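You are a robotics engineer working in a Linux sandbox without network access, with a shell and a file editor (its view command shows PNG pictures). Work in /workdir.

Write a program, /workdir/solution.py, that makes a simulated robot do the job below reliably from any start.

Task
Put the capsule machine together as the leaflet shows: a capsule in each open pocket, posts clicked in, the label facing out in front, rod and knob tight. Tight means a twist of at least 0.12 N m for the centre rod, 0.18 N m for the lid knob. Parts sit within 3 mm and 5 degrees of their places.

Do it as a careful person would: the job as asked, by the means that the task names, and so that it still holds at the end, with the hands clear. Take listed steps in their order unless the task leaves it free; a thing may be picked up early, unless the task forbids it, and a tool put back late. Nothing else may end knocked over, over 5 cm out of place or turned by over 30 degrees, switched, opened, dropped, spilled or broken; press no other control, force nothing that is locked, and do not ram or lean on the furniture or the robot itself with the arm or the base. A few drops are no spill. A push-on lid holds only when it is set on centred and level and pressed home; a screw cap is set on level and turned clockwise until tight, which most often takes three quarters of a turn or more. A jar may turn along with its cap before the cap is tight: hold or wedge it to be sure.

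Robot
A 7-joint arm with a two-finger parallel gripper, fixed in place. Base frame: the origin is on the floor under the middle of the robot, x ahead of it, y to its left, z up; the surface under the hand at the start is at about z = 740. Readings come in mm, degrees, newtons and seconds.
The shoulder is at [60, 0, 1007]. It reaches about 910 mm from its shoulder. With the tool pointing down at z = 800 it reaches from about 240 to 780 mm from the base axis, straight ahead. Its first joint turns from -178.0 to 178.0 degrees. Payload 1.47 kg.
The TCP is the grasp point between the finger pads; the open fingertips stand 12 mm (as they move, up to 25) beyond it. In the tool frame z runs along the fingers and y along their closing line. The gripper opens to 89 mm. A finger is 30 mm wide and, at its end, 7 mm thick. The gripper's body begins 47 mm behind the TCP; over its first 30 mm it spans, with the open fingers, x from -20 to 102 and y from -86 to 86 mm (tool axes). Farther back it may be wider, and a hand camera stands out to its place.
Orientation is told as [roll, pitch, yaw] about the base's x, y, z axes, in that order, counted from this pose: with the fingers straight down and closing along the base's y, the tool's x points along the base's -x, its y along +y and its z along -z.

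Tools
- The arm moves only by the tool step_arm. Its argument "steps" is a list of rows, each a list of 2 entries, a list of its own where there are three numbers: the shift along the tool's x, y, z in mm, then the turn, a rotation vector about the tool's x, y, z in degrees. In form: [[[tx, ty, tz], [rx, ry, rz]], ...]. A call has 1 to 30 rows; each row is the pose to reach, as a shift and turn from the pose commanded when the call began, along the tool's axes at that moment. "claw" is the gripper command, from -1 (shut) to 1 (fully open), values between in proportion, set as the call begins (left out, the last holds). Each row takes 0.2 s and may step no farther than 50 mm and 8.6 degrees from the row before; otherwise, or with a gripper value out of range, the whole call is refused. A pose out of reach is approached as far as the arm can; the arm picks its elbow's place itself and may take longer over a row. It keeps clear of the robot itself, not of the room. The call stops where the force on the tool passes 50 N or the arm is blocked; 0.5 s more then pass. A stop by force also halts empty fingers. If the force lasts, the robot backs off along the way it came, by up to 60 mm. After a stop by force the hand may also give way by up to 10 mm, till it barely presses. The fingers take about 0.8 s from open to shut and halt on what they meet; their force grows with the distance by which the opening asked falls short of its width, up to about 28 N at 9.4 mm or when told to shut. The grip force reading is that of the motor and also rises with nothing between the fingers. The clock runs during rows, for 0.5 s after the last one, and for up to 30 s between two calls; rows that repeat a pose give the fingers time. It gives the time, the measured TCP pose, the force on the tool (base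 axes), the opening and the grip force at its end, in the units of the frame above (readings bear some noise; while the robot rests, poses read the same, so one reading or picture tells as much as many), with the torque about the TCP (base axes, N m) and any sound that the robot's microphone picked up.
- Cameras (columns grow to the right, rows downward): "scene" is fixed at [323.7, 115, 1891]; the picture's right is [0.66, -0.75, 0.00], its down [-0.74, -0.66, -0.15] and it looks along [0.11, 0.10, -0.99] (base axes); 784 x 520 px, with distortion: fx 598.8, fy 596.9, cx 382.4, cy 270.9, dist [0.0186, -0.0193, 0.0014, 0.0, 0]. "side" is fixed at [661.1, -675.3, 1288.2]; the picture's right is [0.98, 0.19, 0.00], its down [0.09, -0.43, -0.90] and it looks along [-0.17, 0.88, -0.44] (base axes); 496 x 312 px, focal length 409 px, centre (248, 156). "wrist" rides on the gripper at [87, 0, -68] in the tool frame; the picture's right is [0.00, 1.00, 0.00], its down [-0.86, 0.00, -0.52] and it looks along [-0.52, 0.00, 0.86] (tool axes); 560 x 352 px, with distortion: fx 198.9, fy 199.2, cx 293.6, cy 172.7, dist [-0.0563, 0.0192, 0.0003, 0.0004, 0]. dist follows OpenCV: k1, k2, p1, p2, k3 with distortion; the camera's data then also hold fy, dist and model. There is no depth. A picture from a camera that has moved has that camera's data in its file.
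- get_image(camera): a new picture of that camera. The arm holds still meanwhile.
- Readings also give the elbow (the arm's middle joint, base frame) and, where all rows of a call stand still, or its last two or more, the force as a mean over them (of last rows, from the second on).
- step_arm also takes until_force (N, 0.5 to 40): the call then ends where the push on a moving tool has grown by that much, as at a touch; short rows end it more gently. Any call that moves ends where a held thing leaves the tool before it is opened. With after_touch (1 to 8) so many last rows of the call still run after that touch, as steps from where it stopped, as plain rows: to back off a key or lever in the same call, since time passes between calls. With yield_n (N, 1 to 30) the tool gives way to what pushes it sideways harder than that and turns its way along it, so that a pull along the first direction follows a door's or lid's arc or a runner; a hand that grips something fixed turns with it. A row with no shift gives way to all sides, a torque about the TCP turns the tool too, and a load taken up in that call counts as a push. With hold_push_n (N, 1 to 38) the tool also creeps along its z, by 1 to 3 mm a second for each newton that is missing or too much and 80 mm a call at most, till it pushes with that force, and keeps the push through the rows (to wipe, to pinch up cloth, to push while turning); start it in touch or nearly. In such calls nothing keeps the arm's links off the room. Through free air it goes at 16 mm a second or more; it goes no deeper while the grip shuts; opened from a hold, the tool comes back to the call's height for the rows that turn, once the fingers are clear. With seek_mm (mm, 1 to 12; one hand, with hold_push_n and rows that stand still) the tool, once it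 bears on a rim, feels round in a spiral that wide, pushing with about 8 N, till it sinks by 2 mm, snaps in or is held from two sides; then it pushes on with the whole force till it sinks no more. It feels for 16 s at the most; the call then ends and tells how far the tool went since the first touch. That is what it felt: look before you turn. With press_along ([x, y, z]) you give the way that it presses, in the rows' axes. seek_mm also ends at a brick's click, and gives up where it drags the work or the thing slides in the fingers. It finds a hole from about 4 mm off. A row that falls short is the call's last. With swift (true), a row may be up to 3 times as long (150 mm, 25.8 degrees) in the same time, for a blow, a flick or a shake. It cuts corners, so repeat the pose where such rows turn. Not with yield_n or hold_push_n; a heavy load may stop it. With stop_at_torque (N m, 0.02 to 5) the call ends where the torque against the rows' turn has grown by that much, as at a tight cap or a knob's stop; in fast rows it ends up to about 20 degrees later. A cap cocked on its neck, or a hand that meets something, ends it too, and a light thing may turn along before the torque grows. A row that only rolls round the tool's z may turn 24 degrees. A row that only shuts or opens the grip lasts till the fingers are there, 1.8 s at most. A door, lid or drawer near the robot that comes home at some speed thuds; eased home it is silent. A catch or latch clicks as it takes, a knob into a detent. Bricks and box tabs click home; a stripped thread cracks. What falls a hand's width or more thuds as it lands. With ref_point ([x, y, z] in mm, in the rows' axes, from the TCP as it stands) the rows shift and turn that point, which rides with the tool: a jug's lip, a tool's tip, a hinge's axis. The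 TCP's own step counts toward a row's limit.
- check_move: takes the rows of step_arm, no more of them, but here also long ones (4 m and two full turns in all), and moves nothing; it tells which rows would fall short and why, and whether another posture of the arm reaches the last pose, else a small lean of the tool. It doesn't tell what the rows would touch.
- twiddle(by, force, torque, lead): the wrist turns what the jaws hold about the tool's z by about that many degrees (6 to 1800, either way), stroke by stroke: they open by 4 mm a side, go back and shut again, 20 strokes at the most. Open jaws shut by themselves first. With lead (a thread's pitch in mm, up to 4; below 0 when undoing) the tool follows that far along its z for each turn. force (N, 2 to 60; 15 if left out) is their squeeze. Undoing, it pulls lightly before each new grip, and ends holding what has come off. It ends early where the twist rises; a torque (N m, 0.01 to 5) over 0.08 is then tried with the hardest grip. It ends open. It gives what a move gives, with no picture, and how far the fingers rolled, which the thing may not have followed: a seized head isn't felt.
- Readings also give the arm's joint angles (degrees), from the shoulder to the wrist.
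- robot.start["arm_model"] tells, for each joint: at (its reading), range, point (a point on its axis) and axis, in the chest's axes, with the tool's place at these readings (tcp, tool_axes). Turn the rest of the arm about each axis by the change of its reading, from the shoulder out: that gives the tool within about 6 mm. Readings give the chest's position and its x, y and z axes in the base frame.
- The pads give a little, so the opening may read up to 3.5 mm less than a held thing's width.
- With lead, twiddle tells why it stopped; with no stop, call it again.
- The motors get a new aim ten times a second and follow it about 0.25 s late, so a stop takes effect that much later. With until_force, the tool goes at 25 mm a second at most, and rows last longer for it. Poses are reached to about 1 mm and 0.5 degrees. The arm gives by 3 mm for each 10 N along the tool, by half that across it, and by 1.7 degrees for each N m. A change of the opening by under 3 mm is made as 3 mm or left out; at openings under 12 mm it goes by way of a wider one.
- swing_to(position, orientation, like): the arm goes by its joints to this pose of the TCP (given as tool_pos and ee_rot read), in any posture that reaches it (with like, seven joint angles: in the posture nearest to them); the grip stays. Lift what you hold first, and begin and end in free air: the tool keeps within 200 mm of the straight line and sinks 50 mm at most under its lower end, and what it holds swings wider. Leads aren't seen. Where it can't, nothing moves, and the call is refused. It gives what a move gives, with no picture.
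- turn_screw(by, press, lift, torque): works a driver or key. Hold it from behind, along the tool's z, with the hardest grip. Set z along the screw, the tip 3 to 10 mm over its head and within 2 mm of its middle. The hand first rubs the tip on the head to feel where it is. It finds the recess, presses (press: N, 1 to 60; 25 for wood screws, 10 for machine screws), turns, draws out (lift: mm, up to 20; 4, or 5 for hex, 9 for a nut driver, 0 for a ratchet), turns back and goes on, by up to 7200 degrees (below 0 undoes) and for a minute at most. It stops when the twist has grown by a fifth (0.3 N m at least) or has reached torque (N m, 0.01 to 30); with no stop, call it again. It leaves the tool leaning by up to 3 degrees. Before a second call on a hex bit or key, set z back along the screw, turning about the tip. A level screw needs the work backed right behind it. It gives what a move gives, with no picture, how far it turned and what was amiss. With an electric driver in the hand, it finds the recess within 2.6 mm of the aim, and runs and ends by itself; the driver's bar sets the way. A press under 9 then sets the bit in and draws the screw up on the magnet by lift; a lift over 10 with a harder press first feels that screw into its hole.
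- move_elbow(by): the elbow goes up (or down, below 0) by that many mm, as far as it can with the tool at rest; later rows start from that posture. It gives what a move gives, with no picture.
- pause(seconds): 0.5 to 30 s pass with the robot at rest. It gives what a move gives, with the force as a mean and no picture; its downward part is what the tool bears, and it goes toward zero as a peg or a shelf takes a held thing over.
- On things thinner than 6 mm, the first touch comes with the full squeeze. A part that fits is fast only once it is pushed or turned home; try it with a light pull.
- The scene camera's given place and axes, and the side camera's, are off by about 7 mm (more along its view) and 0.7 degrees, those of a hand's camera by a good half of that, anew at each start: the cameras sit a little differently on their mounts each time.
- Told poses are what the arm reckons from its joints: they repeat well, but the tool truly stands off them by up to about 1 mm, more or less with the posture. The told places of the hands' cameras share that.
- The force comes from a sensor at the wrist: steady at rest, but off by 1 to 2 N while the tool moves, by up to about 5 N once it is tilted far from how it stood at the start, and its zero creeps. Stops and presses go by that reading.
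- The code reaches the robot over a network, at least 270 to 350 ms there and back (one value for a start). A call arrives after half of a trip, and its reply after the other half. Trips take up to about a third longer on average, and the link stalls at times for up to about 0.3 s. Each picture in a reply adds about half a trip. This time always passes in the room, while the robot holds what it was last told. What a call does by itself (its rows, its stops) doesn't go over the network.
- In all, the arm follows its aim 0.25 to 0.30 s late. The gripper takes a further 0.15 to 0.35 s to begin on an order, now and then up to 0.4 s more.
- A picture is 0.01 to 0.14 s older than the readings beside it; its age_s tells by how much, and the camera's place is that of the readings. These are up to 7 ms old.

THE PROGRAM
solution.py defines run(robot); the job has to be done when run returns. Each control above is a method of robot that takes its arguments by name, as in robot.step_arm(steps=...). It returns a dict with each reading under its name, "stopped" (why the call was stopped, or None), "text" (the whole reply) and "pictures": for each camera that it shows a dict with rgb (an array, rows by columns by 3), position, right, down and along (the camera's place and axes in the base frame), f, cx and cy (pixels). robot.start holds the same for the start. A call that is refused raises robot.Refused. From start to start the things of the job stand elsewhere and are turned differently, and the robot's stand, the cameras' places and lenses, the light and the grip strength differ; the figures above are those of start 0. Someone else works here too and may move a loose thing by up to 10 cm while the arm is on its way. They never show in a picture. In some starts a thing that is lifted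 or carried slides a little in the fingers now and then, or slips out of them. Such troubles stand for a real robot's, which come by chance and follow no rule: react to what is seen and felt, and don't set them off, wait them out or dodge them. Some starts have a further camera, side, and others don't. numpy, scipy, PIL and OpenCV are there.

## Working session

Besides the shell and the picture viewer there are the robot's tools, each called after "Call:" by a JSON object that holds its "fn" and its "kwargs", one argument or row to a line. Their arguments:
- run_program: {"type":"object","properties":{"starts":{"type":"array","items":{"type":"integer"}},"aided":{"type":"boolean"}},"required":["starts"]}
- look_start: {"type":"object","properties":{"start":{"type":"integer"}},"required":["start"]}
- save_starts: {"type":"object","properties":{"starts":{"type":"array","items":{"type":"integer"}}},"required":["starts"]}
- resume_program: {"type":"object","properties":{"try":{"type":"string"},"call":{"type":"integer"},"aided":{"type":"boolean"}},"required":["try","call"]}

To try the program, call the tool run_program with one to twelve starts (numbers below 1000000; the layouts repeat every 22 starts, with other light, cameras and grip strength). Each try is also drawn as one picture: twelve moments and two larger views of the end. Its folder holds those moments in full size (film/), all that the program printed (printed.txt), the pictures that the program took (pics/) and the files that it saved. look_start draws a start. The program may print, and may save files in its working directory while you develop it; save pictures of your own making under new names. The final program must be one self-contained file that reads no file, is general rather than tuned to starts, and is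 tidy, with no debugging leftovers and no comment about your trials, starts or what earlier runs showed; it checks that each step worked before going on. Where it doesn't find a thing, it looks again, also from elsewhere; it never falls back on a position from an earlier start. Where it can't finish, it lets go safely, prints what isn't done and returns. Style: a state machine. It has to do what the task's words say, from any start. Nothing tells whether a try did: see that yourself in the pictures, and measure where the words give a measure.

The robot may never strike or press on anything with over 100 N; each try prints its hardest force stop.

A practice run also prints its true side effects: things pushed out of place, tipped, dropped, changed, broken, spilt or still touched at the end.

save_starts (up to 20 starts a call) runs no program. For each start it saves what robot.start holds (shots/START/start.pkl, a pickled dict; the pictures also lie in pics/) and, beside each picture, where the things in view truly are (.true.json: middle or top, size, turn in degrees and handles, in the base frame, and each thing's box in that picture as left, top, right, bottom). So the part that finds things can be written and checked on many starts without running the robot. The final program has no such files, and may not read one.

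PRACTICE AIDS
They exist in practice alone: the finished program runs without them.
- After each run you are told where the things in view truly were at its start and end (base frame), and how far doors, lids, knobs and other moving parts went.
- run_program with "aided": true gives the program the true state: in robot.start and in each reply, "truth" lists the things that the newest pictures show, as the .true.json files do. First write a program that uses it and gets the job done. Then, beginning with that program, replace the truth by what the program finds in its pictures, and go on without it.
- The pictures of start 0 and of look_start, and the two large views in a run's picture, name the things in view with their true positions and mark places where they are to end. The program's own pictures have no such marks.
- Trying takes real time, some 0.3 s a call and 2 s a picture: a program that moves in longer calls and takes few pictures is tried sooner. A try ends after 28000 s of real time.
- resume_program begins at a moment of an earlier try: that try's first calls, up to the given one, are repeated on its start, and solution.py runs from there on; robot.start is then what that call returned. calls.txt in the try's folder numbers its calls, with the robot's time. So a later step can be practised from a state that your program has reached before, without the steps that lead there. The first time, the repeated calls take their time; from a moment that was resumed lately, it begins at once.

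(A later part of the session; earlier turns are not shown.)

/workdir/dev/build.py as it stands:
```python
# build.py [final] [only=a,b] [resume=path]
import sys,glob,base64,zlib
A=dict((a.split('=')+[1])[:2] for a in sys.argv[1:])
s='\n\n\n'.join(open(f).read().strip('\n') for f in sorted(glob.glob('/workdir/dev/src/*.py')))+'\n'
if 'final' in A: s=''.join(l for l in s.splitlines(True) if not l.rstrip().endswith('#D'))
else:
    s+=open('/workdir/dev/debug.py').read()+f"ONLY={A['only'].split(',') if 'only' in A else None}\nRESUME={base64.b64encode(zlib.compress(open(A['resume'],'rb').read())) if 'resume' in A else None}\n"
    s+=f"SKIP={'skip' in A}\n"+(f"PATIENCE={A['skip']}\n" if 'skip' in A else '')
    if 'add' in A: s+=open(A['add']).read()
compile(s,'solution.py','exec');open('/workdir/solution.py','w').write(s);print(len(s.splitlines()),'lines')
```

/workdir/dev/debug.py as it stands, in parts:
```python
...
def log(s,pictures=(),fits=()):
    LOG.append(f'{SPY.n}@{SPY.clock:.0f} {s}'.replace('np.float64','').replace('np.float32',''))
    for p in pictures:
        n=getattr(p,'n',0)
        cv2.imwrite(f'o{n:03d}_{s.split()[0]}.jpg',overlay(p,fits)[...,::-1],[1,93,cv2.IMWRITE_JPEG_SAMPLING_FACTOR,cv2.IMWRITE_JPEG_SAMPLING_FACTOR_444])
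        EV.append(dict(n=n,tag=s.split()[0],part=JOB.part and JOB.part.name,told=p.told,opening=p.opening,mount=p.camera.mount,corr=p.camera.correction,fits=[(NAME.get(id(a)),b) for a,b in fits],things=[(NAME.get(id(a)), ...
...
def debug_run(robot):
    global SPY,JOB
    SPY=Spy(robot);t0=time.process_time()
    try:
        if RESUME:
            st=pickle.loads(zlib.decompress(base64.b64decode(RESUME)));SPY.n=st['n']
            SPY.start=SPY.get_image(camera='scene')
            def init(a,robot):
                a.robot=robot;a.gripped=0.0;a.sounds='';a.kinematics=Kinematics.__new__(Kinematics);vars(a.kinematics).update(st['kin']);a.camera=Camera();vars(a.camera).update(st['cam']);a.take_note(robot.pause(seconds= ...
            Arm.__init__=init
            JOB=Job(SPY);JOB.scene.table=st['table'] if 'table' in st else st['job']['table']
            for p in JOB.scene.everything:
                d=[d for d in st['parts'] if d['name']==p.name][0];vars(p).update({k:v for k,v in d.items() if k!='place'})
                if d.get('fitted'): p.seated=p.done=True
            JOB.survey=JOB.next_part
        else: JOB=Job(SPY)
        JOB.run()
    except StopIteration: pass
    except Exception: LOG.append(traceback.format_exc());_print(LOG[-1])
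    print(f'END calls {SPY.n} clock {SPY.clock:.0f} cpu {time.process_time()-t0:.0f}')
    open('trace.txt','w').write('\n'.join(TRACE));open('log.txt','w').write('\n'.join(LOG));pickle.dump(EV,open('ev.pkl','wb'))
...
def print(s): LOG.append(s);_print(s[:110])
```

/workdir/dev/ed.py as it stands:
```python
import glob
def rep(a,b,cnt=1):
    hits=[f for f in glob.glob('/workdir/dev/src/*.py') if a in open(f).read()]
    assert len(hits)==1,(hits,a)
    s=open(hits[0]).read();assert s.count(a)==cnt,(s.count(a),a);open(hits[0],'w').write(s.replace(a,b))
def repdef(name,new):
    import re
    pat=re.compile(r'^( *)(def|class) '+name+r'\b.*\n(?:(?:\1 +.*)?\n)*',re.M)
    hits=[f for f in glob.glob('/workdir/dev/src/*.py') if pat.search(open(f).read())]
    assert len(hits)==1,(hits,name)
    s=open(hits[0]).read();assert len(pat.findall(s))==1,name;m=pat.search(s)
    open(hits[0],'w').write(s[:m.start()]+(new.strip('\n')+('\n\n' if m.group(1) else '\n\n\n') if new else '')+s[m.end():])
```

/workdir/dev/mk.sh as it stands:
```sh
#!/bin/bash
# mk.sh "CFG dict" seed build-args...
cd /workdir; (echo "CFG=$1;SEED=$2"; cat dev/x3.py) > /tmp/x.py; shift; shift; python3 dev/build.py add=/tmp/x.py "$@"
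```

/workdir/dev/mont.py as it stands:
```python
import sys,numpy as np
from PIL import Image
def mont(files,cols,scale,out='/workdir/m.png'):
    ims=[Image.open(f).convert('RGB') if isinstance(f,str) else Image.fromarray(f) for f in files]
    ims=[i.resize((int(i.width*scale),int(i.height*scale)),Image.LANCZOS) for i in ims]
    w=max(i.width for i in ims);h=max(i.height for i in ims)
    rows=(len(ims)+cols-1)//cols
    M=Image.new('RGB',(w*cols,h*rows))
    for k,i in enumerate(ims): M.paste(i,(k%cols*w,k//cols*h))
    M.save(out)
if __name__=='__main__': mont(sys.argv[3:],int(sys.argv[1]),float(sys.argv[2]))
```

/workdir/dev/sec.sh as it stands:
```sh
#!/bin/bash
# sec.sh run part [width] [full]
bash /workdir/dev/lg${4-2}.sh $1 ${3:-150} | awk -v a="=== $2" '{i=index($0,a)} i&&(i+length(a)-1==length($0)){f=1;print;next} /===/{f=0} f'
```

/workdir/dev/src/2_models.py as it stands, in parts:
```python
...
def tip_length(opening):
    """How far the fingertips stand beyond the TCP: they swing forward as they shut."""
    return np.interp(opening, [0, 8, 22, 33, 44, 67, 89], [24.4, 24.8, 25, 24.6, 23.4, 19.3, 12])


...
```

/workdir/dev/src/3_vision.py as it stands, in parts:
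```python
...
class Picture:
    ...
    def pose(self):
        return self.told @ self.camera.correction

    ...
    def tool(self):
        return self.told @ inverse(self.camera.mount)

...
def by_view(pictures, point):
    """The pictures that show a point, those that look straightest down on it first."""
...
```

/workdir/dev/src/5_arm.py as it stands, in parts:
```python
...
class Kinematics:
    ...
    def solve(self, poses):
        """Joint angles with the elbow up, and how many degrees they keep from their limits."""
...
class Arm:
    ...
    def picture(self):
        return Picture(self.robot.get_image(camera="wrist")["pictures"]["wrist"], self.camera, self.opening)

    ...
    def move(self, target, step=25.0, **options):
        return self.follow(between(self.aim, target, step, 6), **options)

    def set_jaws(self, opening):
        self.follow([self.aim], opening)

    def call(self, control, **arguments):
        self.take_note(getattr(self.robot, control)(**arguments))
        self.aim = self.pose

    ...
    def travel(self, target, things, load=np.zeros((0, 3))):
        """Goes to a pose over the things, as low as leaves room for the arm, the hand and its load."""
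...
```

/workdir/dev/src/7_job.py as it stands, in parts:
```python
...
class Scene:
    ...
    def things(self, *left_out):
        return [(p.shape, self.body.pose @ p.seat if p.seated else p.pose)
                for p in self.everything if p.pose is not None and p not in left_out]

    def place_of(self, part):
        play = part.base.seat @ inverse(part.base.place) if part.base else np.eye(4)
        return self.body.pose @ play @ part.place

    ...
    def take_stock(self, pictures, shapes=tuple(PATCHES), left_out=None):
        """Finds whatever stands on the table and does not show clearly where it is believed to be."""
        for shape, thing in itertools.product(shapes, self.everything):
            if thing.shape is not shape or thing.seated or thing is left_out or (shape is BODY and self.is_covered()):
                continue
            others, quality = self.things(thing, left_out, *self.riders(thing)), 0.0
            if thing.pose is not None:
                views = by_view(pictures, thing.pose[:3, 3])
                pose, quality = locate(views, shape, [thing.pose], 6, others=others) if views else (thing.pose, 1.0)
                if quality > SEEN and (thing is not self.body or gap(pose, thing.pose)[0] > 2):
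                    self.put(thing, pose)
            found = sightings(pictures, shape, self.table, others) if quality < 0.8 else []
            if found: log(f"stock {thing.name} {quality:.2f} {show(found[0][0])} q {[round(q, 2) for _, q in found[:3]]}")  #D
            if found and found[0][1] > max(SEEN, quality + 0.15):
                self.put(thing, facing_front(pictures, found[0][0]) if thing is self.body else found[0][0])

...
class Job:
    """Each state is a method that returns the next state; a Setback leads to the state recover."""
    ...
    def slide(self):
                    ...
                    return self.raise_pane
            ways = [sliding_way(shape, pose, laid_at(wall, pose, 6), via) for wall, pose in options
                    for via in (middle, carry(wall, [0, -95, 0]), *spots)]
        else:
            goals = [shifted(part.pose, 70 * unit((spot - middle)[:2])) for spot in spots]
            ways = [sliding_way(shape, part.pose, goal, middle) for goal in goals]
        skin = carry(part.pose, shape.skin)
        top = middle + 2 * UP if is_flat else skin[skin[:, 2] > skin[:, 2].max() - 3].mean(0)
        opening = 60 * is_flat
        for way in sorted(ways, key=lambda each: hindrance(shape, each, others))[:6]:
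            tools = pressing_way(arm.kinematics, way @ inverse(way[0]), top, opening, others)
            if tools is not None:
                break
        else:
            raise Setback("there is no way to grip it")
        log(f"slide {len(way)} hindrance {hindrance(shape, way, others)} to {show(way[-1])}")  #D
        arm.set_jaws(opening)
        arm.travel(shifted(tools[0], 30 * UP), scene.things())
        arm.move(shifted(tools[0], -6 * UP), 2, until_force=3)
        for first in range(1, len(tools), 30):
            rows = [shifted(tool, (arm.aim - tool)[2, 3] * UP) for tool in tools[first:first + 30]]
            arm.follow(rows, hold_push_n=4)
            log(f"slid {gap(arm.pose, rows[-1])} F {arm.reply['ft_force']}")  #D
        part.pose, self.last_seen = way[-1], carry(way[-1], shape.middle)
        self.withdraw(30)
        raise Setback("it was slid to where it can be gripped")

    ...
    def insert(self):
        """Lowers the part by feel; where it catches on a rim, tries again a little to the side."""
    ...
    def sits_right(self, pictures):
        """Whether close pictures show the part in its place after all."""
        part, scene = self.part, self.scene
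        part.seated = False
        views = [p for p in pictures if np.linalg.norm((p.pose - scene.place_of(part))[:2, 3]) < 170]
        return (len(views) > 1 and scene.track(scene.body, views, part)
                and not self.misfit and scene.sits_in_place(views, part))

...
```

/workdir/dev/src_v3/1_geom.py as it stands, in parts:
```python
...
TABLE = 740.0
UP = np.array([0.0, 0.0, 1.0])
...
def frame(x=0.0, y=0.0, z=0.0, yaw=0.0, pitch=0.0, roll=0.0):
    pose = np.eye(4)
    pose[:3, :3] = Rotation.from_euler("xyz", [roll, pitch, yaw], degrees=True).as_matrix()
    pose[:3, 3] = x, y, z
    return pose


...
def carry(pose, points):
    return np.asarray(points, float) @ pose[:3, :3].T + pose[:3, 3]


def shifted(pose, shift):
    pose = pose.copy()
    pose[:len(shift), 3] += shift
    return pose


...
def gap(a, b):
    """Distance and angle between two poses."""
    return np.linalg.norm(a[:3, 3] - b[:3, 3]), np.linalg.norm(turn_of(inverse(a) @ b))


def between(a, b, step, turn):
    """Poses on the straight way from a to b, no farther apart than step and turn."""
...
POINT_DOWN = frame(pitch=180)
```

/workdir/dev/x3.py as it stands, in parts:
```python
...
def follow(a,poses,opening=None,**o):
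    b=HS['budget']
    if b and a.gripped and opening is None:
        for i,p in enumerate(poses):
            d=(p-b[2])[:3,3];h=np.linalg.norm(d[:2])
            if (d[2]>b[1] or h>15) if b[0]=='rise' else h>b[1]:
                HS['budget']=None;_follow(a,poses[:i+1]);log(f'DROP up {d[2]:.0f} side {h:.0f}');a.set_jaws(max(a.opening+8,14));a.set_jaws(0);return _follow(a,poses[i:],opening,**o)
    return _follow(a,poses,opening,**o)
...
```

Call:
{"fn": "run_program", "kwargs": {
  "starts": [45],
  "aided": true
}}

```text
start 45: the program ran to its end; ended at 980 s after 505 calls; force stops 1, the hardest at 52 N; side effects: none; picture: runs/021_start45/film.png
truly, at the start (base frame, mm): machine body middle [513.0, 302.0, 790.0], turned -139.0 degrees; coin drawer middle [407.0, 143.0, 777.0], turned -94.0 degrees; coin mechanism middle [599.0, 41.0, 769.0], turned -41.0 degrees; deck plate middle [398.0, 473.0, 754.0], turned -67.0 degrees; capsule wheel middle [303.0, 275.0, 755.0], turned -43.0 degrees; brush plate middle [666.0, 181.0, 763.0], turned -113.0 degrees; toy capsule middle [568.0, -29.0, 756.0], turned -46.0 degrees; toy capsule middle [693.0, -64.0, 756.0], turned 109.0 degrees; toy capsule middle [644.0, -22.0, 756.0], turned -75.0 degrees; plain pane middle [220.0, 649.0, 797.0], turned 51.0 degrees; plain pane middle [250.0, 625.0, 797.0], turned 51.0 degrees; plain pane middle [279.0, 601.0, 797.0], turned 51.0 degrees; front pane middle [309.0, 577.0, 797.0], turned 51.0 degrees; machine lid middle [839.0, 103.0, 753.0], turned 145.0 degrees; corner post middle [148.0, 553.0, 806.0], turned -39.0 degrees; corner post middle [190.0, 519.0, 806.0], turned -39.0 degrees
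truly, at the end (base frame, mm): machine body middle [493.0, 304.0, 790.0], turned -155.0 degrees; coin drawer middle [407.0, 143.0, 777.0], turned -94.0 degrees; coin mechanism middle [599.0, 41.0, 769.0], turned -41.0 degrees; deck plate middle [398.0, 473.0, 754.0], turned -67.0 degrees; capsule wheel middle [303.0, 275.0, 755.0], turned -43.0 degrees; brush plate middle [666.0, 181.0, 763.0], turned -113.0 degrees; toy capsule middle [568.0, -29.0, 756.0], turned -46.0 degrees; toy capsule middle [693.0, -64.0, 756.0], turned 109.0 degrees; toy capsule middle [644.0, -22.0, 756.0], turned -75.0 degrees; plain pane middle [222.0, 649.0, 797.0], turned 51.0 degrees; plain pane middle [251.0, 625.0, 797.0], turned 51.0 degrees; plain pane middle [68.0, 606.0, 741.0], turned 37.0 degrees; front pane middle [294.0, 404.0, 747.0], turned 124.0 degrees; machine lid middle [839.0, 103.0, 753.0], turned 145.0 degrees; corner post middle [459.0, 208.0, 884.0], turned -65.0 degrees; corner post middle [400.0, 337.0, 884.0], turned -156.0 degrees
front pane: it slipped out of the fingers
front pane: there is no way to grip it
front pane: there is no way to grip it
front pane: there is no way to grip it
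front pane: there is no way to grip it
front pane: there is no way to grip it
plain pane 1: the arm was stopped as it came down: stopped in row 9: the force on the tool passed its limit at
plain pane 1: the arm was stopped as it rose: 
plain pane 1: it does not go in
plain pane 1: it does not go in
plain pane 1: it does not go in
plain pane 1: there is no way to grip it
END calls 505 clock 979 cpu 65
```

```bash
cd /workdir && bash dev/sec.sh 021_start45 "front pane" 150 "" | head -22; bash dev/sec.sh 021_start45 "plain pane 1" 170 "" | head -24; ls runs/021_start45/*.jpg | sed 's/.*\///' | sed -n '14,30p' | tr '\n' ' '
```

```text
145@267 === front pane
145@267 plan grip [0 0 99.5 / 0 0 0] pinch [ . 13.] 
150@274 body q .83 rack [-.3 -.1 0 / 0 0 0]
150@274 close q .83 change [-.6 1.9 0 / 5 0 0] at [304.5 580 748 / 5 0 50.9]
150@274 plan grip [0 0 99.5 / 0 0 0] pinch [ . 13.] 
154@284 FORCED flat
154@284 grip w 2.8 F [1.6, -1, .1] miss [-.3  .5 -.4]
162@306 SETBACK
front pane: it slipped out of the fingers
171@321 stock machine body .74 [514.1 300 740 / 0 0 40.8] q [(.69), (.23)]
171@321 stock capsule 2 .78 [568.3 -30.2 740 / 0 0 0] q [(.77)]
171@321 stock lid knob .43 [474.9 73.6 740 / 0 0 0] q [(.43), (.21), (.07)]
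180@338 search .19 .96 [334.2 432 747.3 / 81.2 3.3 -57.5]
180@338 confirm .93 [334 432.1 747.1 / -81.8 -3.2 122.4]
180@338 SETBACK
front pane: there is no way to grip it
186@360 stock machine body .79 [513.9 299.9 740 / 0 0 40.9] q [(.72), (.09), (.07)]
186@360 stock capsule 1 .77 [693.2 -64.5 740 / 0 0 0] q [(.77)]
186@360 stock capsule 2 .65 [568.5 -30 740 / 0 0 0] q [(.66)]
186@360 stock capsule 3 .73 [643.6 -22.5 740 / 0 0 0] q [(.74)]
186@360 stock lid knob .40 [488.4 598.8 740 / 0 0 0] q [(.45), (.45), (.22)]
195@378 search .93 [334.1 431.9 747.4 / -81.7 -3.3 122.4]
235@464 === plain pane 1
235@464 plan grip [0 0 99.5 / 0 0 0] pinch [ . 13.] 
239@475 body q .90 rack [.1 .2 0 / 0 0 .1]
239@475 close q .84 change [-.6 -.7 0 / -1 0 0] at [278.4 603 748 / -2.9 0 -129]
243@483 FORCED flat
243@483 grip w 2.8 F [-.7, 1.1, .2] miss [ .5  .3 -.1]
247@497   ! step_arm stops so far: 1, the hardest at 52 N | the force on the tool passed its limit at 52 N (the readings are from after the stop)
247@497 SETBACK
plain pane 1: the arm was stopped as it came down: the force on the tool passed its limit at 52 N (the readings are from after the stop)
248@499 SETBACK
plain pane 1: the arm was stopped as it rose: 
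251@507 inhand q -.00 [0 0 0 / 0 0 0] slid q -.05 [0 0 6 / 0 0 0] w 3.1
251@507 body q .81 rack [0 -.3 0 / 0 0 0]
254@514 sunk [.1 .5 19.7 / .2 -.1 -.3] F [.6, -.4, .3] M [-.04, .07, 0]
257@519 sunk [2.1 -.3 19.6 / -.1 0 0] F [.4, -.3, .1] M [-.04, .03, 0]
260@524 sunk [.4 -.3 19.5 / .1 -.2 -.1] F [.7, -.5, .4] M [-.12, .1, -.01]
263@529 sunk [-3.7 -.3 19.5 / -.1 .5 -.1] F [.6, -.5, 0] M [-.05, .11, 0]
266@534 sunk [.2 .6 19.5 / .2 -.2 -.1] F [.6, -.5, .4] M [-.01, .09, 0]
269@539 sunk [3.8 -.4 19.3 / 0 .4 -.1] F [1, -.3, 0] M [-.04, .16, 0]
272@544 sunk [-3.8 -.7 19.3 / .2 .1 -.1] F [.6, -.9, .2] M [-.04, .09, 0]
275@550 sunk [.2 .9 19.3 / -.1 0 .1] F [.8, -.2, .7] M [-.07, .16, 0]
278@555 sunk [3 -.7 19.5 / .2 -.2 0] F [1, -.8, .8] M [-.08, .11, -.02]
281@560 sunk [-4.6 -.3 19.2 / .5 .2 0] F [1, -.4, .5] M [-.05, .16, 0]
284@565 sunk [2.7 1.1 19.2 / 0 -.2 0] F [.6, -.1, .3] M [0, .13, .01]
o119_close.jpg o128_inhand.jpg o134_placed.jpg o148_close.jpg o150_close.jpg o167_search.jpg o169_search.jpg o171_search.jpg o174_confirm.jpg o174_search.jpg o176_confirm.jpg o176_search.jpg o180_confirm.jpg o180_search.jpg o182_search.jpg o184_search.jpg o186_search.jpg 
```

View /workdir/runs/021_start45/film.png

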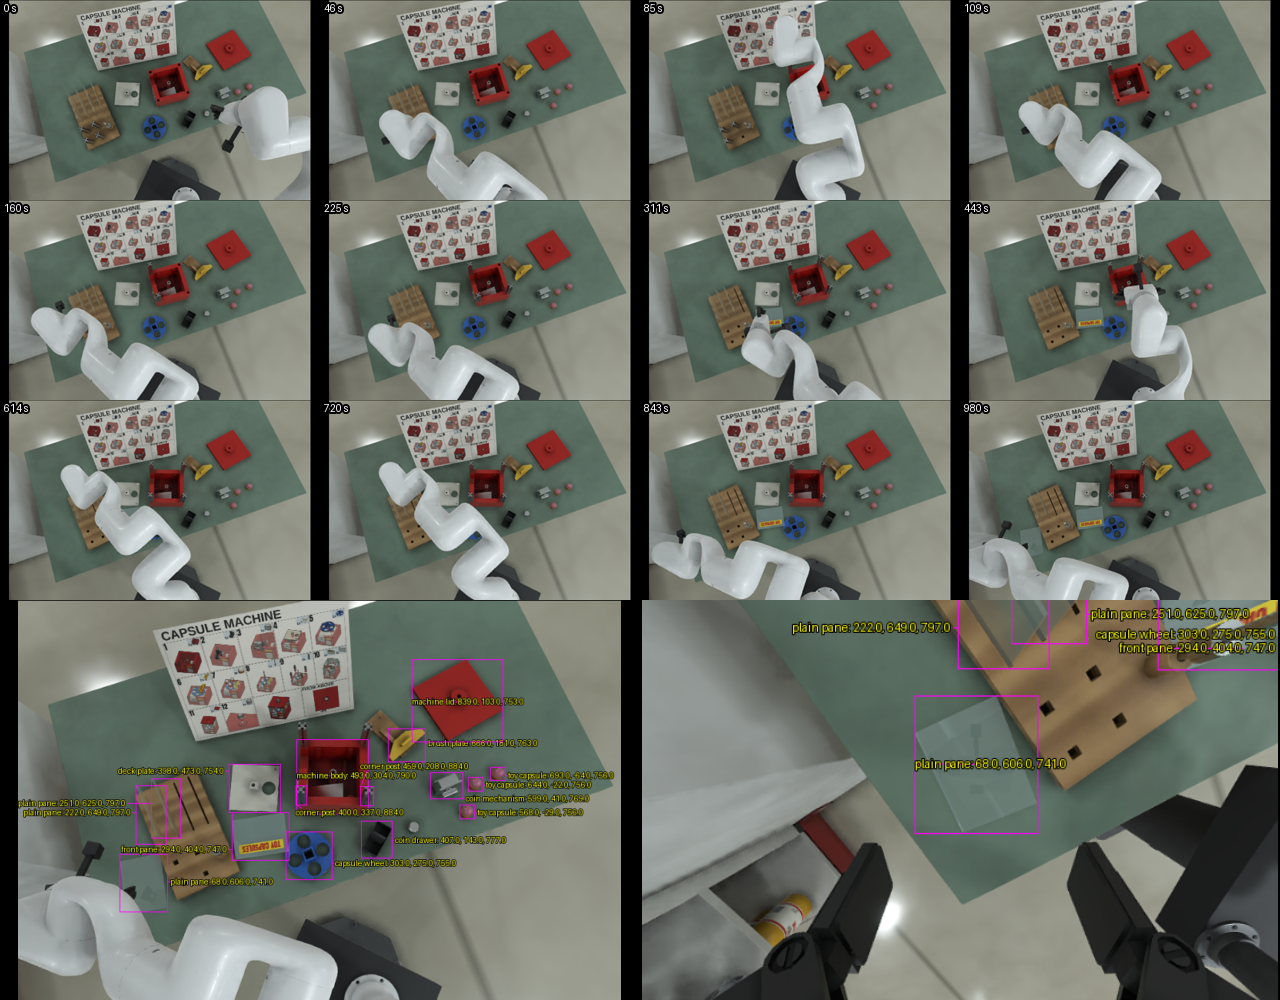

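```bash
cd /workdir && sed -i "s/if k!='place'})/if k not in('place','symmetry')})/" dev/debug.py && sed -i 's/            if found: log(f"stock/            if found and found[0][1] > quality + 0.15: log(f"stock/' dev/src/7_job.py && for s in 45 48 57 46; do echo $s $(grep "===" runs/020_start$s/log.txt | sed 's/@[0-9]* === /:/' | tr '\n' ','); done; bash dev/mk.sh "{'pane':(1,['flat'])}" 0 "only=front pane" skip=4 resume=runs/020_start45/cp$(grep "=== front" runs/020_start45/log.txt | cut -d@ -f1).pkl
```

```text
45 15:coin drawer,33:coin mechanism,50:deck plate,74:capsule wheel,91:brush plate,111:capsule 1,128:capsule 2,145:capsule 3,163:centre rod,207:post 1,240:post 2,270:post 3,302:post 4,334:front pane,355:plain pane 1,377:plain pane 2,401:plain pane 3,423:lid,442:lid knob,
48 14:coin drawer,32:coin mechanism,49:deck plate,74:capsule wheel,92:brush plate,113:capsule 1,130:capsule 2,147:capsule 3,164:centre rod,210:post 1,241:post 2,270:post 3,300:post 4,333:front pane,355:plain pane 1,377:plain pane 2,399:plain pane 3,421:lid,440:lid knob,
57 14:coin drawer,32:coin mechanism,52:deck plate,70:capsule wheel,87:brush plate,111:capsule 1,156:capsule 2,173:capsule 3,191:centre rod,235:post 1,268:post 2,299:post 3,330:post 4,362:front pane,385:plain pane 1,407:plain pane 2,429:plain pane 3,452:lid,474:lid knob,
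46 14:coin drawer,32:coin mechanism,50:deck plate,68:capsule wheel,86:brush plate,107:capsule 1,124:capsule 2,142:capsule 3,159:centre rod,205:post 1,237:post 2,268:post 3,298:post 4,329:front pane,349:plain pane 1,371:plain pane 2,393:plain pane 3,415:lid,547:lid knob,
2271 lines
```

Call:
{"fn": "resume_program", "kwargs": {
  "try": "020_start45",
  "call": 334,
  "aided": true
}}

```text
start 45: the program ran to its end; ended at 1067 s after 105 calls; force stops 0; side effects: none; picture: runs/022_start45/film.png
truly, at the start (base frame, mm): machine body middle [513.0, 302.0, 790.0], turned -139.0 degrees; coin drawer middle [407.0, 143.0, 777.0], turned -94.0 degrees; coin mechanism middle [599.0, 41.0, 769.0], turned -41.0 degrees; deck plate middle [398.0, 473.0, 754.0], turned -67.0 degrees; capsule wheel middle [303.0, 275.0, 755.0], turned -43.0 degrees; brush plate middle [666.0, 181.0, 763.0], turned -113.0 degrees; toy capsule middle [568.0, -29.0, 756.0], turned -46.0 degrees; toy capsule middle [693.0, -64.0, 756.0], turned 109.0 degrees; toy capsule middle [644.0, -22.0, 756.0], turned -75.0 degrees; plain pane middle [220.0, 649.0, 797.0], turned 51.0 degrees; plain pane middle [250.0, 625.0, 797.0], turned 51.0 degrees; plain pane middle [279.0, 601.0, 797.0], turned 51.0 degrees; front pane middle [309.0, 577.0, 797.0], turned 51.0 degrees; machine lid middle [839.0, 103.0, 753.0], turned 145.0 degrees; corner post middle [148.0, 553.0, 806.0], turned -39.0 degrees; corner post middle [190.0, 519.0, 806.0], turned -39.0 degrees
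truly, at the end (base frame, mm): machine body middle [513.0, 302.0, 790.0], turned -139.0 degrees; coin drawer middle [530.0, 331.0, 788.0], turned -139.0 degrees; coin mechanism middle [485.0, 379.0, 811.0], turned -139.0 degrees; deck plate middle [514.0, 299.0, 848.0], turned -139.0 degrees; capsule wheel middle [514.0, 299.0, 854.0], turned -49.0 degrees; brush plate middle [485.0, 274.0, 858.0], turned -139.0 degrees; toy capsule middle [541.0, 323.0, 855.0], turned -3.0 degrees; toy capsule middle [537.0, 273.0, 855.0], turned 89.0 degrees; toy capsule middle [490.0, 327.0, 855.0], turned 27.0 degrees; plain pane middle [219.0, 650.0, 797.0], turned 51.0 degrees; plain pane middle [249.0, 626.0, 797.0], turned 51.0 degrees; plain pane middle [278.0, 602.0, 797.0], turned 51.0 degrees; front pane middle [346.0, 468.0, 741.0], turned 11.0 degrees; machine lid middle [839.0, 103.0, 753.0], turned 145.0 degrees; corner post middle [507.0, 200.0, 884.0], turned -49.0 degrees; corner post middle [414.0, 307.0, 884.0], turned -49.0 degrees
front pane: it slipped out of the fingers
front pane: it is not in its place
front pane: it was slid to where it can be gripped
front pane: it was slid to where it can be gripped
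front pane: it was slid to where it can be gripped
END calls 439 clock 1067 cpu 46
```

```bash
cd /workdir && bash dev/sec.sh 022_start45 "front pane" 150 "" | head -50; cat dev/ov.py
```

```text
336@821 === front pane
336@821 plan grip [0 0 99.5 / 0 0 0] pinch [ . 13.] 
341@829 body q .80 rack [-.4 -.3 0 / 0 0 0]
341@829 close q .89 change [0 2.5 0 / 5.3 0 0] at [304.5 580.5 748 / 5.3 0 50.8]
341@829 plan grip [0 0 99.5 / 0 0 0] pinch [ . 13.] 
345@839 FORCED flat
345@839 grip w 2.8 F [2, -.8, .5] miss [.3 .6 .1]
352@855 SETBACK
front pane: it slipped out of the fingers
368@881 body q .77 machine body [-.6 .1 0 / 0 0 -.2]
368@881 placed q 1.00 [-3 .2 0 / 0 0 0]
373@895 top -16.6 F [.8, .4, .7] lean 0
373@895 SETBACK
front pane: it is not in its place
393@929 search .27 .95 [378.7 417.7 743.7 / 90 -.1 -85.4]
393@929 confirm .95 [378.7 417.7 743.7 / 90 0 -85.4]
393@929 slide 34 hindrance 34 to [257.6 474.2 743.7 / 90 0 51]
397@957 slid ((.9694188484874188), (.11333043443546283)) F [2.6, .1, 4.9]
398@958 slid ((.7762229825204264), (.15332717966684326)) F [1.3, -1.3, 4]
400@962 SETBACK
front pane: it was slid to where it can be gripped
414@985 search .42 .96 [308.5 407.2 743.9 / 90.1 .1 155.4]
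414@985 confirm .96 [349.6 497.3 743.9 / 90 0 -24.6]
414@985 slide 24 hindrance 34 to [289 513.2 743.9 / 90 0 50.9]
418@1012 slid ((1.2031854257311234), (.32830501420913333)) F [3.1, -1.2, 4.8]
420@1015 SETBACK
front pane: it was slid to where it can be gripped
433@1038 search .14 .95 [350.8 515.5 743.4 / 89.4 0 -4.1]
433@1038 confirm .95 [350.8 515.5 743.5 / 89.4 0 -4.1]
433@1038 slide 18 hindrance 28 to [288.6 513.3 743.5 / 89.4 0 50.9]
437@1064 slid ((.8797706244396748), (.27260895302153376)) F [2.4, -.8, 4.6]
439@1067 SETBACK
front pane: it was slid to where it can be gripped
439@1067 SKIPPED front pane
END calls 439 clock 1067 cpu 46
# ov.py run cols scale x0 y0 x1 y1 n...   (crop in original px)
import sys,glob,numpy as np
from PIL import Image
sys.path.insert(0,'/workdir/dev')
from mont import mont
x0,y0,x1,y1=[2*int(v) for v in sys.argv[4:8]]
def f(n):
    d=sys.argv[1]
    if ':' in n: s,n=n.split(':');d=f'{d}_start{s}'
    return glob.glob(f'/workdir/runs/{d}/o{int(n):03d}_*.jpg' if '_' in d else f'/workdir/runs/{d}_*/o{int(n):03d}_*.jpg')[0]
mont([np.array(Image.open(f(n)))[y0:y1,x0:x1] for n in sys.argv[8:]],int(sys.argv[2]),float(sys.argv[3])/2)
```

```bash
cd /workdir && ls runs/022_start45/*.jpg | sed 's/.*\///' | tr '\n' ' '; python3 dev/ov.py 022 3 1.5 100 0 500 320 $(ls runs/022_start45/*placed.jpg | sed 's/.*\/o//; s/_.*//') 393 414 433
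```

```text
o339_close.jpg o341_close.jpg o366_placed.jpg o368_placed.jpg o378_search.jpg o380_search.jpg o382_search.jpg o385_confirm.jpg o385_search.jpg o389_confirm.jpg o389_search.jpg o393_confirm.jpg o393_search.jpg o403_search.jpg o405_search.jpg o407_search.jpg o410_confirm.jpg o410_search.jpg o412_confirm.jpg o412_search.jpg o414_confirm.jpg o414_search.jpg o422_search.jpg o424_search.jpg o426_search.jpg o429_confirm.jpg o429_search.jpg o431_confirm.jpg o431_search.jpg o433_confirm.jpg o433_search.jpg 
```

View /workdir/m.png

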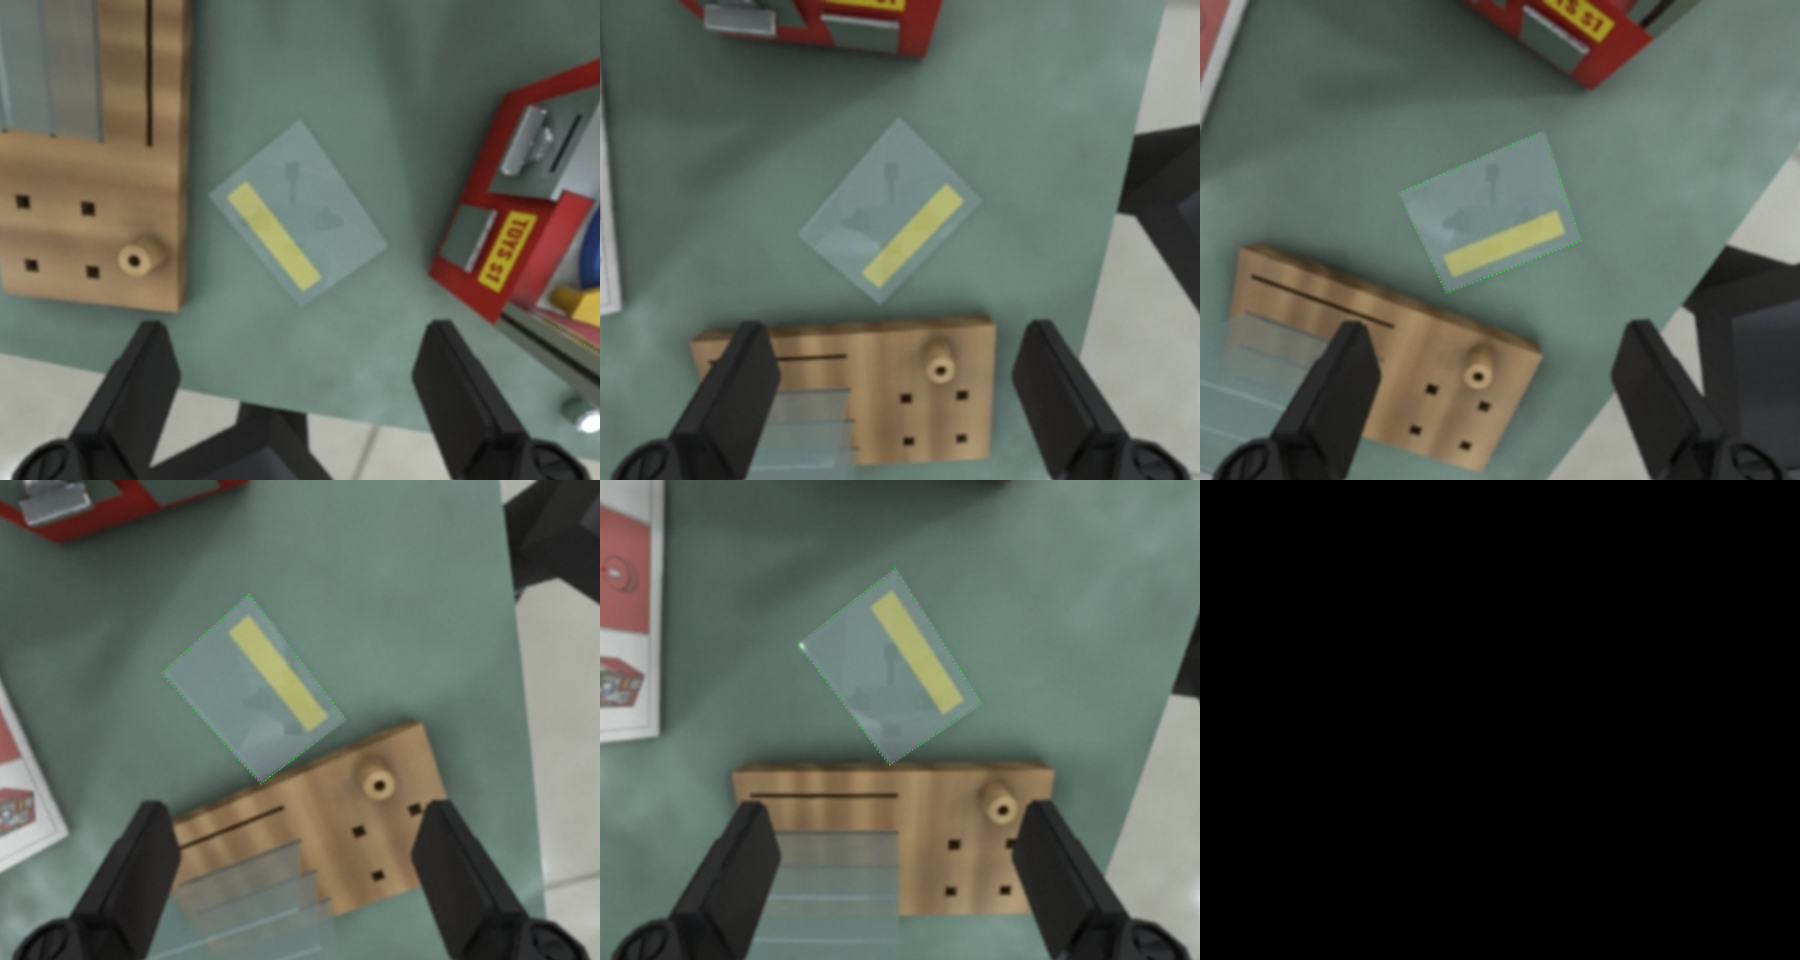

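```bash
cd /workdir && cat > /tmp/e9.py <<'EOF'
import sys; sys.path.insert(0,'/workdir/dev')
from ed import *
rep('opening = 60 * is_flat','opening, push = (70, 20) if is_flat else (0, 4)    # a pane turns only if both fingertips bear on it')
rep('arm.follow(rows, hold_push_n=4)','arm.follow(rows, hold_push_n=push)')
rep('''log(f"slid {gap(arm.pose, rows[-1])} F {arm.reply['ft_force']}")''','''log(f"slid {np.round(gap(arm.pose, rows[-1]), 1)} F {arm.reply['ft_force']} M {arm.reply['moment']}")''')
rep('''        for first in range(1, len(tools), 30):
''','''        tools = [*[tools[0]] * 5, *tools]
        for first in range(0, len(tools), 30):
''')
rep('''        views = [p for p in pictures if np.linalg.norm((p.pose - scene.place_of(part))[:2, 3]) < 170]
''','''        top = carry(scene.place_of(part), part.shape.height * UP)
        views = [p for p in by_view(pictures, top) if np.linalg.norm((p.pose[:3, 3] - top)[:2]) < 170]
''')
EOF
python3 /tmp/e9.py;  bash dev/mk.sh "{'pane':(1,['flat'])}" 0 "only=front pane" skip=4 resume=runs/020_start45/cp334.pkl
```

```text
2273 lines
```

Call:
{"fn": "resume_program", "kwargs": {
  "try": "020_start45",
  "call": 334,
  "aided": true
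}}

```text
start 45: the program ran to its end; ended at 1086 s after 106 calls; force stops 0; side effects: none; picture: runs/023_start45/film.png
truly, at the start (base frame, mm): machine body middle [513.0, 302.0, 790.0], turned -139.0 degrees; coin drawer middle [407.0, 143.0, 777.0], turned -94.0 degrees; coin mechanism middle [599.0, 41.0, 769.0], turned -41.0 degrees; deck plate middle [398.0, 473.0, 754.0], turned -67.0 degrees; capsule wheel middle [303.0, 275.0, 755.0], turned -43.0 degrees; brush plate middle [666.0, 181.0, 763.0], turned -113.0 degrees; toy capsule middle [568.0, -29.0, 756.0], turned -46.0 degrees; toy capsule middle [693.0, -64.0, 756.0], turned 109.0 degrees; toy capsule middle [644.0, -22.0, 756.0], turned -75.0 degrees; plain pane middle [220.0, 649.0, 797.0], turned 51.0 degrees; plain pane middle [250.0, 625.0, 797.0], turned 51.0 degrees; plain pane middle [279.0, 601.0, 797.0], turned 51.0 degrees; front pane middle [309.0, 577.0, 797.0], turned 51.0 degrees; machine lid middle [839.0, 103.0, 753.0], turned 145.0 degrees; corner post middle [148.0, 553.0, 806.0], turned -39.0 degrees; corner post middle [190.0, 519.0, 806.0], turned -39.0 degrees
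truly, at the end (base frame, mm): machine body middle [513.0, 302.0, 790.0], turned -139.0 degrees; coin mechanism middle [485.0, 379.0, 811.0], turned -139.0 degrees; deck plate middle [514.0, 299.0, 848.0], turned -139.0 degrees; capsule wheel middle [514.0, 299.0, 854.0], turned -49.0 degrees; brush plate middle [485.0, 274.0, 858.0], turned -139.0 degrees; toy capsule middle [541.0, 323.0, 855.0], turned -3.0 degrees; toy capsule middle [537.0, 273.0, 855.0], turned 89.0 degrees; toy capsule middle [490.0, 327.0, 855.0], turned 27.0 degrees; plain pane middle [220.0, 684.0, 797.0], turned 37.0 degrees; plain pane middle [243.0, 654.0, 797.0], turned 37.0 degrees; plain pane middle [267.0, 624.0, 797.0], turned 37.0 degrees; front pane middle [267.0, 451.0, 741.0], turned -14.0 degrees; machine lid middle [839.0, 103.0, 753.0], turned 145.0 degrees; corner post middle [507.0, 200.0, 884.0], turned -49.0 degrees; corner post middle [414.0, 307.0, 884.0], turned -49.0 degrees; corner post middle [614.0, 293.0, 884.0], turned -49.0 degrees
front pane: it slipped out of the fingers
front pane: it was slid to where it can be gripped
front pane: it was slid to where it can be gripped
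front pane: it was slid to where it can be gripped
front pane: it was slid to where it can be gripped
END calls 440 clock 1086 cpu 57
```

```bash
cd /workdir && bash dev/sec.sh 023_start45 "front pane" 150 "" | tail -n +8 | head -50
```

```text
352@854 SETBACK
front pane: it slipped out of the fingers
370@884 search .12 .98 [376.6 428.6 743.5 / 89.6 .1 -65.5]
370@884 confirm .97 [376.5 428.7 743.4 / 89.8 .1 -65.5]
370@884 slide 31 hindrance 31 to [257.7 473.9 743.4 / 89.8 .1 50.9]
376@916 slid [34.3  1. ] F [2, 4.2, 17] M [-.01, .63, -.31]
377@918 slid [4.9 .7] F [5.6, -4.2, 20.2] M [.13, .87, .13]
378@919   ! step_arm the held thing left the tool
379@921 SETBACK
front pane: it was slid to where it can be gripped
393@944 search .26 .97 [336.7 458.6 743.9 / -90.1 -.1 120.6]
393@944 confirm .94 [336.9 458.6 743.8 / 90 .2 -59.4]
393@944 slide 29 hindrance 39 to [243.6 482.6 743.8 / 90 .2 46.7]
397@972 slid [33.6  .5] F [1.2, 0, 11] M [-.03, .21, -.08]
398@974 slid [5.2 .8] F [5.6, -4.2, 20.5] M [-.1, .12, .04]
399@976   ! step_arm the held thing left the tool
400@977 SETBACK
front pane: it was slid to where it can be gripped
407@986 stock rack .69 [208.6 592.5 740 / 0 0 41.4] q [(.9)]
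414@1000 search .26 .97 [311.8 484.7 743.9 / -89.8 -.7 138.5]
414@1000 confirm .96 [311.9 484.7 743.7 / 89.6 .7 -41.5]
414@1000 slide 25 hindrance 25 to [228 494.9 743.7 / 89.6 .7 41.4]
419@1030 slid [25.3  .9] F [4.4, .1, 8.4] M [-.06, .2, -.01]
421@1033 SETBACK
front pane: it was slid to where it can be gripped
434@1056 search .13 .97 [290.7 493.9 743.9 / -89.8 -.3 155.7]
434@1056 confirm .97 [290.7 493.9 743.9 / 89.8 .3 -24.4]
434@1056 slide 20 hindrance 30 to [218.8 502.8 743.9 / 89.8 .3 38.5]
438@1083 slid [24.4  .3] F [3.3, -1.9, 8.5] M [-.06, .22, -.01]
440@1086 SETBACK
front pane: it was slid to where it can be gripped
440@1086 SKIPPED front pane
END calls 440 clock 1086 cpu 57
```

```bash
cd /workdir && awk '$1>=374 && $1<=378 || $1>=418 && $1<=420' runs/023_start45/trace.txt | sed 's/ q \[[^]]*\]//' | cut -c1-420; awk '$1>=396 && $1<=398' runs/022_start45/trace.txt | sed 's/ q \[[^]]*\]//' | cut -c1-420
```

```text
374 step_arm {'steps': (6, [[0.0, -0.0, 150.0], [-0.0, 0.0, -0.0]])} -> t 904.2 [331.6, 408.6, 793.9] [0.0, 0.2, 149.9] F [1.0, 0.4, 0.7] M [-0.06, 0.16, 0.0] w 70.1 
375 step_arm {'steps': (18, [[-0.0, 0.0, 36.0], [-0.0, 0.0, 0.0]]), 'until_force': 3} -> t 908.8 [331.4, 408.8, 761.6] [0.0, 0.1, 149.9] F [0.7, 0.2, 1.5] M [-0.04, 0.12, 0.02] w 70.1 stopped in row 18: TOUCH
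376 step_arm {'steps': (30, [[0.352, 0.558, 0.001], [0.097, -0.066, -111.64]]), 'hold_push_n': 20} -> t 915.8 [334.1, 414.3, 728.0] [-0.4, 0.8, -98.9] F [2.0, 4.2, 17.0] M [-0.01, 0.63, -0.31] w 76.9 
377 step_arm {'steps': (6, [[22.191, -41.879, 0.602], [-0.363, -0.818, -5.287]]), 'hold_push_n': 20} -> t 917.8 [298.9, 438.6, 727.8] [-0.5, 0.1, -93.2] F [5.6, -4.2, 20.2] M [0.13, 0.87, 0.13] w 77.2 
378 step_arm {'steps': (3, [[0.035, -0.175, -49.999], [0.0, -0.0, 0.0]])} -> t 919.2 [292.0, 436.6, 766.1] [0.2, -0.8, -93.2] F [0.8, 0.2, 0.3] M [-0.03, 0.14, 0.01] w 71.6 stopped in row 3: the held thing left the tool; the commanded pose is now the measured one
418 step_arm {'steps': (18, [[0.0, 0.0, 36.0], [0.0, 0.0, -0.0]]), 'until_force': 3} -> t 1022.3 [279.1, 447.8, 761.6] [-0.1, 0.2, 90.1] F [1.4, 0.2, 1.5] M [-0.04, 0.22, 0.0] w 69.8 stopped in row 18: TOUCH
419 step_arm {'steps': (30, [[-10.025, 18.383, -0.067], [0.063, -0.236, -82.816]]), 'hold_push_n': 20} -> t 1029.7 [264.1, 459.5, 736.6] [-0.8, 0.2, 172.5] F [4.4, 0.1, 8.4] M [-0.06, 0.2, -0.01] w 76.0 
420 step_arm {'steps': (4, [[0.07, -0.279, -49.998], [-0.0, -0.0, -0.0]])} -> t 1031.3 [260.6, 457.5, 781.8] [-0.4, 0.0, 172.7] F [1.5, 0.2, 0.8] M [-0.02, 0.24, 0.01] w 69.1 
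396 step_arm {'steps': (18, [[0.0, 0.0, 36.0], [0.0, 0.0, 0.0]]), 'until_force': 3} -> t 950.2 [329.7, 413.6, 763.7] [0.0, 0.1, 90.0] F [0.6, 0.3, 1.1] M [-0.06, 0.12, -0.01] w 60.5 stopped in row 18: TOUCH
397 step_arm {'steps': (30, [[-10.814, 10.624, -0.019], [0.119, -0.048, -136.347]]), 'hold_push_n': 4} -> t 957.0 [320.0, 424.2, 763.5] [0.0, 0.1, -133.6] F [2.6, 0.1, 4.9] M [-0.1, 0.1, -0.02] w 60.8 
398 step_arm {'steps': (3, [[-2.852, -30.347, -0.005], [-0.0, -0.1, 0.053]]), 'hold_push_n': 4} -> t 958.5 [296.0, 442.4, 763.9] [0.0, 0.0, -133.5] F [1.3, -1.3, 4.0] M [-0.07, 0.13, 0.01] w 60.8 
```

```bash
cd /workdir && cat > /tmp/x4.py <<'EOF'
def tp():
    T=SPY.truth;T=T['things'] if isinstance(T,dict) else T
    t=[t for t in T if t['name']=='front pane'][0];return np.array(t['centre']),t['yaw']
def experiment(s):
    a=s.arm;sc=s.scene;s.part=[p for p in sc.parts if p.name=='front pane'][0];s.part.pose=None;th=sc.things()
    a.picture();sg=1
    for op,push in [(88.8,3),(88.8,6),(80,4),(80,7),(70,7)]:
        c,y=tp();tool=frame(*c[:2],TABLE+3,y+90)@POINT_DOWN@frame(z=-tip_length(op))
        if abs(a.kinematics.solve([tool])[0][0,6])>100: tool=tool@frame(yaw=180)
        a.set_jaws(op);a.travel(shifted(tool,10*UP),th);a.call('pause',seconds=.5);m0=np.array(a.reply['moment']);f0=np.array(a.reply['ft_force'])
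        a.move(shifted(tool,-6*UP),1,until_force=2);z=a.pose[2,3]
        a.follow([a.aim]*6,hold_push_n=push)
        l=f"op {op} push {push} z {z-tool[2,3]:.1f} {a.pose[2,3]-tool[2,3]:.1f} F {(a.reply['ft_force']-f0)[2]:.1f} Mx {((a.reply['moment']-m0)@a.pose[:3,:3]).round(2)}"
        a.follow(between(a.aim,a.aim@frame(yaw=30*sg),5,3),hold_push_n=push);l+=f" z {a.pose[2,3]-tool[2,3]:.1f}"
        a.move(shifted(a.aim,30*UP));a.picture();c2,y2=tp();print(l+f' turn {y2-y:.0f} {(c2-c)[:2]}');sg=-sg
Job.next_part=experiment
EOF
python3 dev/build.py add=/tmp/x4.py resume=runs/020_start45/cp334.pkl; grep -n "" runs/022_start45/calls.txt | sed -n '1,2p;392,396p' | cut -c1-100
```

```text
2260 lines
1:1 2.4 s swing_to
2:2 4.9 s swing_to
392:392 928.6 s step_arm
393:393 929.0 s get_image
394:394 943.5 s step_arm
395:395 945.6 s swing_to
396:396 950.2 s step_arm
```

Call:
{"fn": "resume_program", "kwargs": {
  "try": "022_start45",
  "call": 393,
  "aided": true
}}

```text
start 45: the program ran to its end; ended at 1005 s after 44 calls; force stops 0; side effects: none; picture: runs/024_start45/film.png
truly, at the start (base frame, mm): machine body middle [513.0, 302.0, 790.0], turned -139.0 degrees; coin drawer middle [407.0, 143.0, 777.0], turned -94.0 degrees; coin mechanism middle [599.0, 41.0, 769.0], turned -41.0 degrees; deck plate middle [398.0, 473.0, 754.0], turned -67.0 degrees; capsule wheel middle [303.0, 275.0, 755.0], turned -43.0 degrees; brush plate middle [666.0, 181.0, 763.0], turned -113.0 degrees; toy capsule middle [568.0, -29.0, 756.0], turned -46.0 degrees; toy capsule middle [693.0, -64.0, 756.0], turned 109.0 degrees; toy capsule middle [644.0, -22.0, 756.0], turned -75.0 degrees; plain pane middle [220.0, 649.0, 797.0], turned 51.0 degrees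; plain pane middle [250.0, 625.0, 797.0], turned 51.0 degrees; plain pane middle [279.0, 601.0, 797.0], turned 51.0 degrees; front pane middle [309.0, 577.0, 797.0], turned 51.0 degrees; machine lid middle [839.0, 103.0, 753.0], turned 145.0 degrees; corner post middle [148.0, 553.0, 806.0], turned -39.0 degrees; corner post middle [190.0, 519.0, 806.0], turned -39.0 degrees
truly, at the end (base frame, mm): machine body middle [513.0, 302.0, 790.0], turned -139.0 degrees; coin mechanism middle [485.0, 379.0, 811.0], turned -139.0 degrees; deck plate middle [514.0, 299.0, 848.0], turned -139.0 degrees; capsule wheel middle [514.0, 299.0, 854.0], turned -49.0 degrees; brush plate middle [485.0, 274.0, 858.0], turned -139.0 degrees; toy capsule middle [541.0, 323.0, 855.0], turned -3.0 degrees; toy capsule middle [537.0, 273.0, 855.0], turned 89.0 degrees; toy capsule middle [490.0, 327.0, 855.0], turned 27.0 degrees; plain pane middle [220.0, 649.0, 797.0], turned 51.0 degrees; plain pane middle [249.0, 625.0, 797.0], turned 51.0 degrees; plain pane middle [279.0, 602.0, 797.0], turned 51.0 degrees; front pane middle [313.0, 420.0, 741.0], turned -65.0 degrees; machine lid middle [839.0, 103.0, 753.0], turned 145.0 degrees; corner post middle [507.0, 200.0, 884.0], turned -49.0 degrees; corner post middle [414.0, 307.0, 884.0], turned -49.0 degrees; corner post middle [614.0, 293.0, 884.0], turned -49.0 degrees
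op 88.8 push 3 z -0.2 -0.5 F 2.6 Mx [-0.1  -0.02  0.  ] z 0.0 turn -7 [-2.  1.]
op 88.8 push 6 z 0.2 -0.2 F 6.2 Mx [-0.06 -0.02  0.03] z -0.2 turn 26 [2. 1.]
op 80 push 4 z 0.5 0.4 F 2.9 Mx [ 0.01 -0.03  0.  ] z 0.3 turn -10 [-7.  0.]
op 80 push 7 z 0.6 0.1 F 6.9 Mx [-0.1  -0.05  0.02] z -0.1 turn 21 [-3.  4.]
op 70 push 7 z 0.3 -0.0 F 7.0 Mx [-0.05 -0.01  0.01] z 0.1 turn -10 [-7.  1.]
Not done: front pane, plain pane 1, plain pane 2, plain pane 3, lid, lid knob
END calls 378 clock 1005 cpu 0
```

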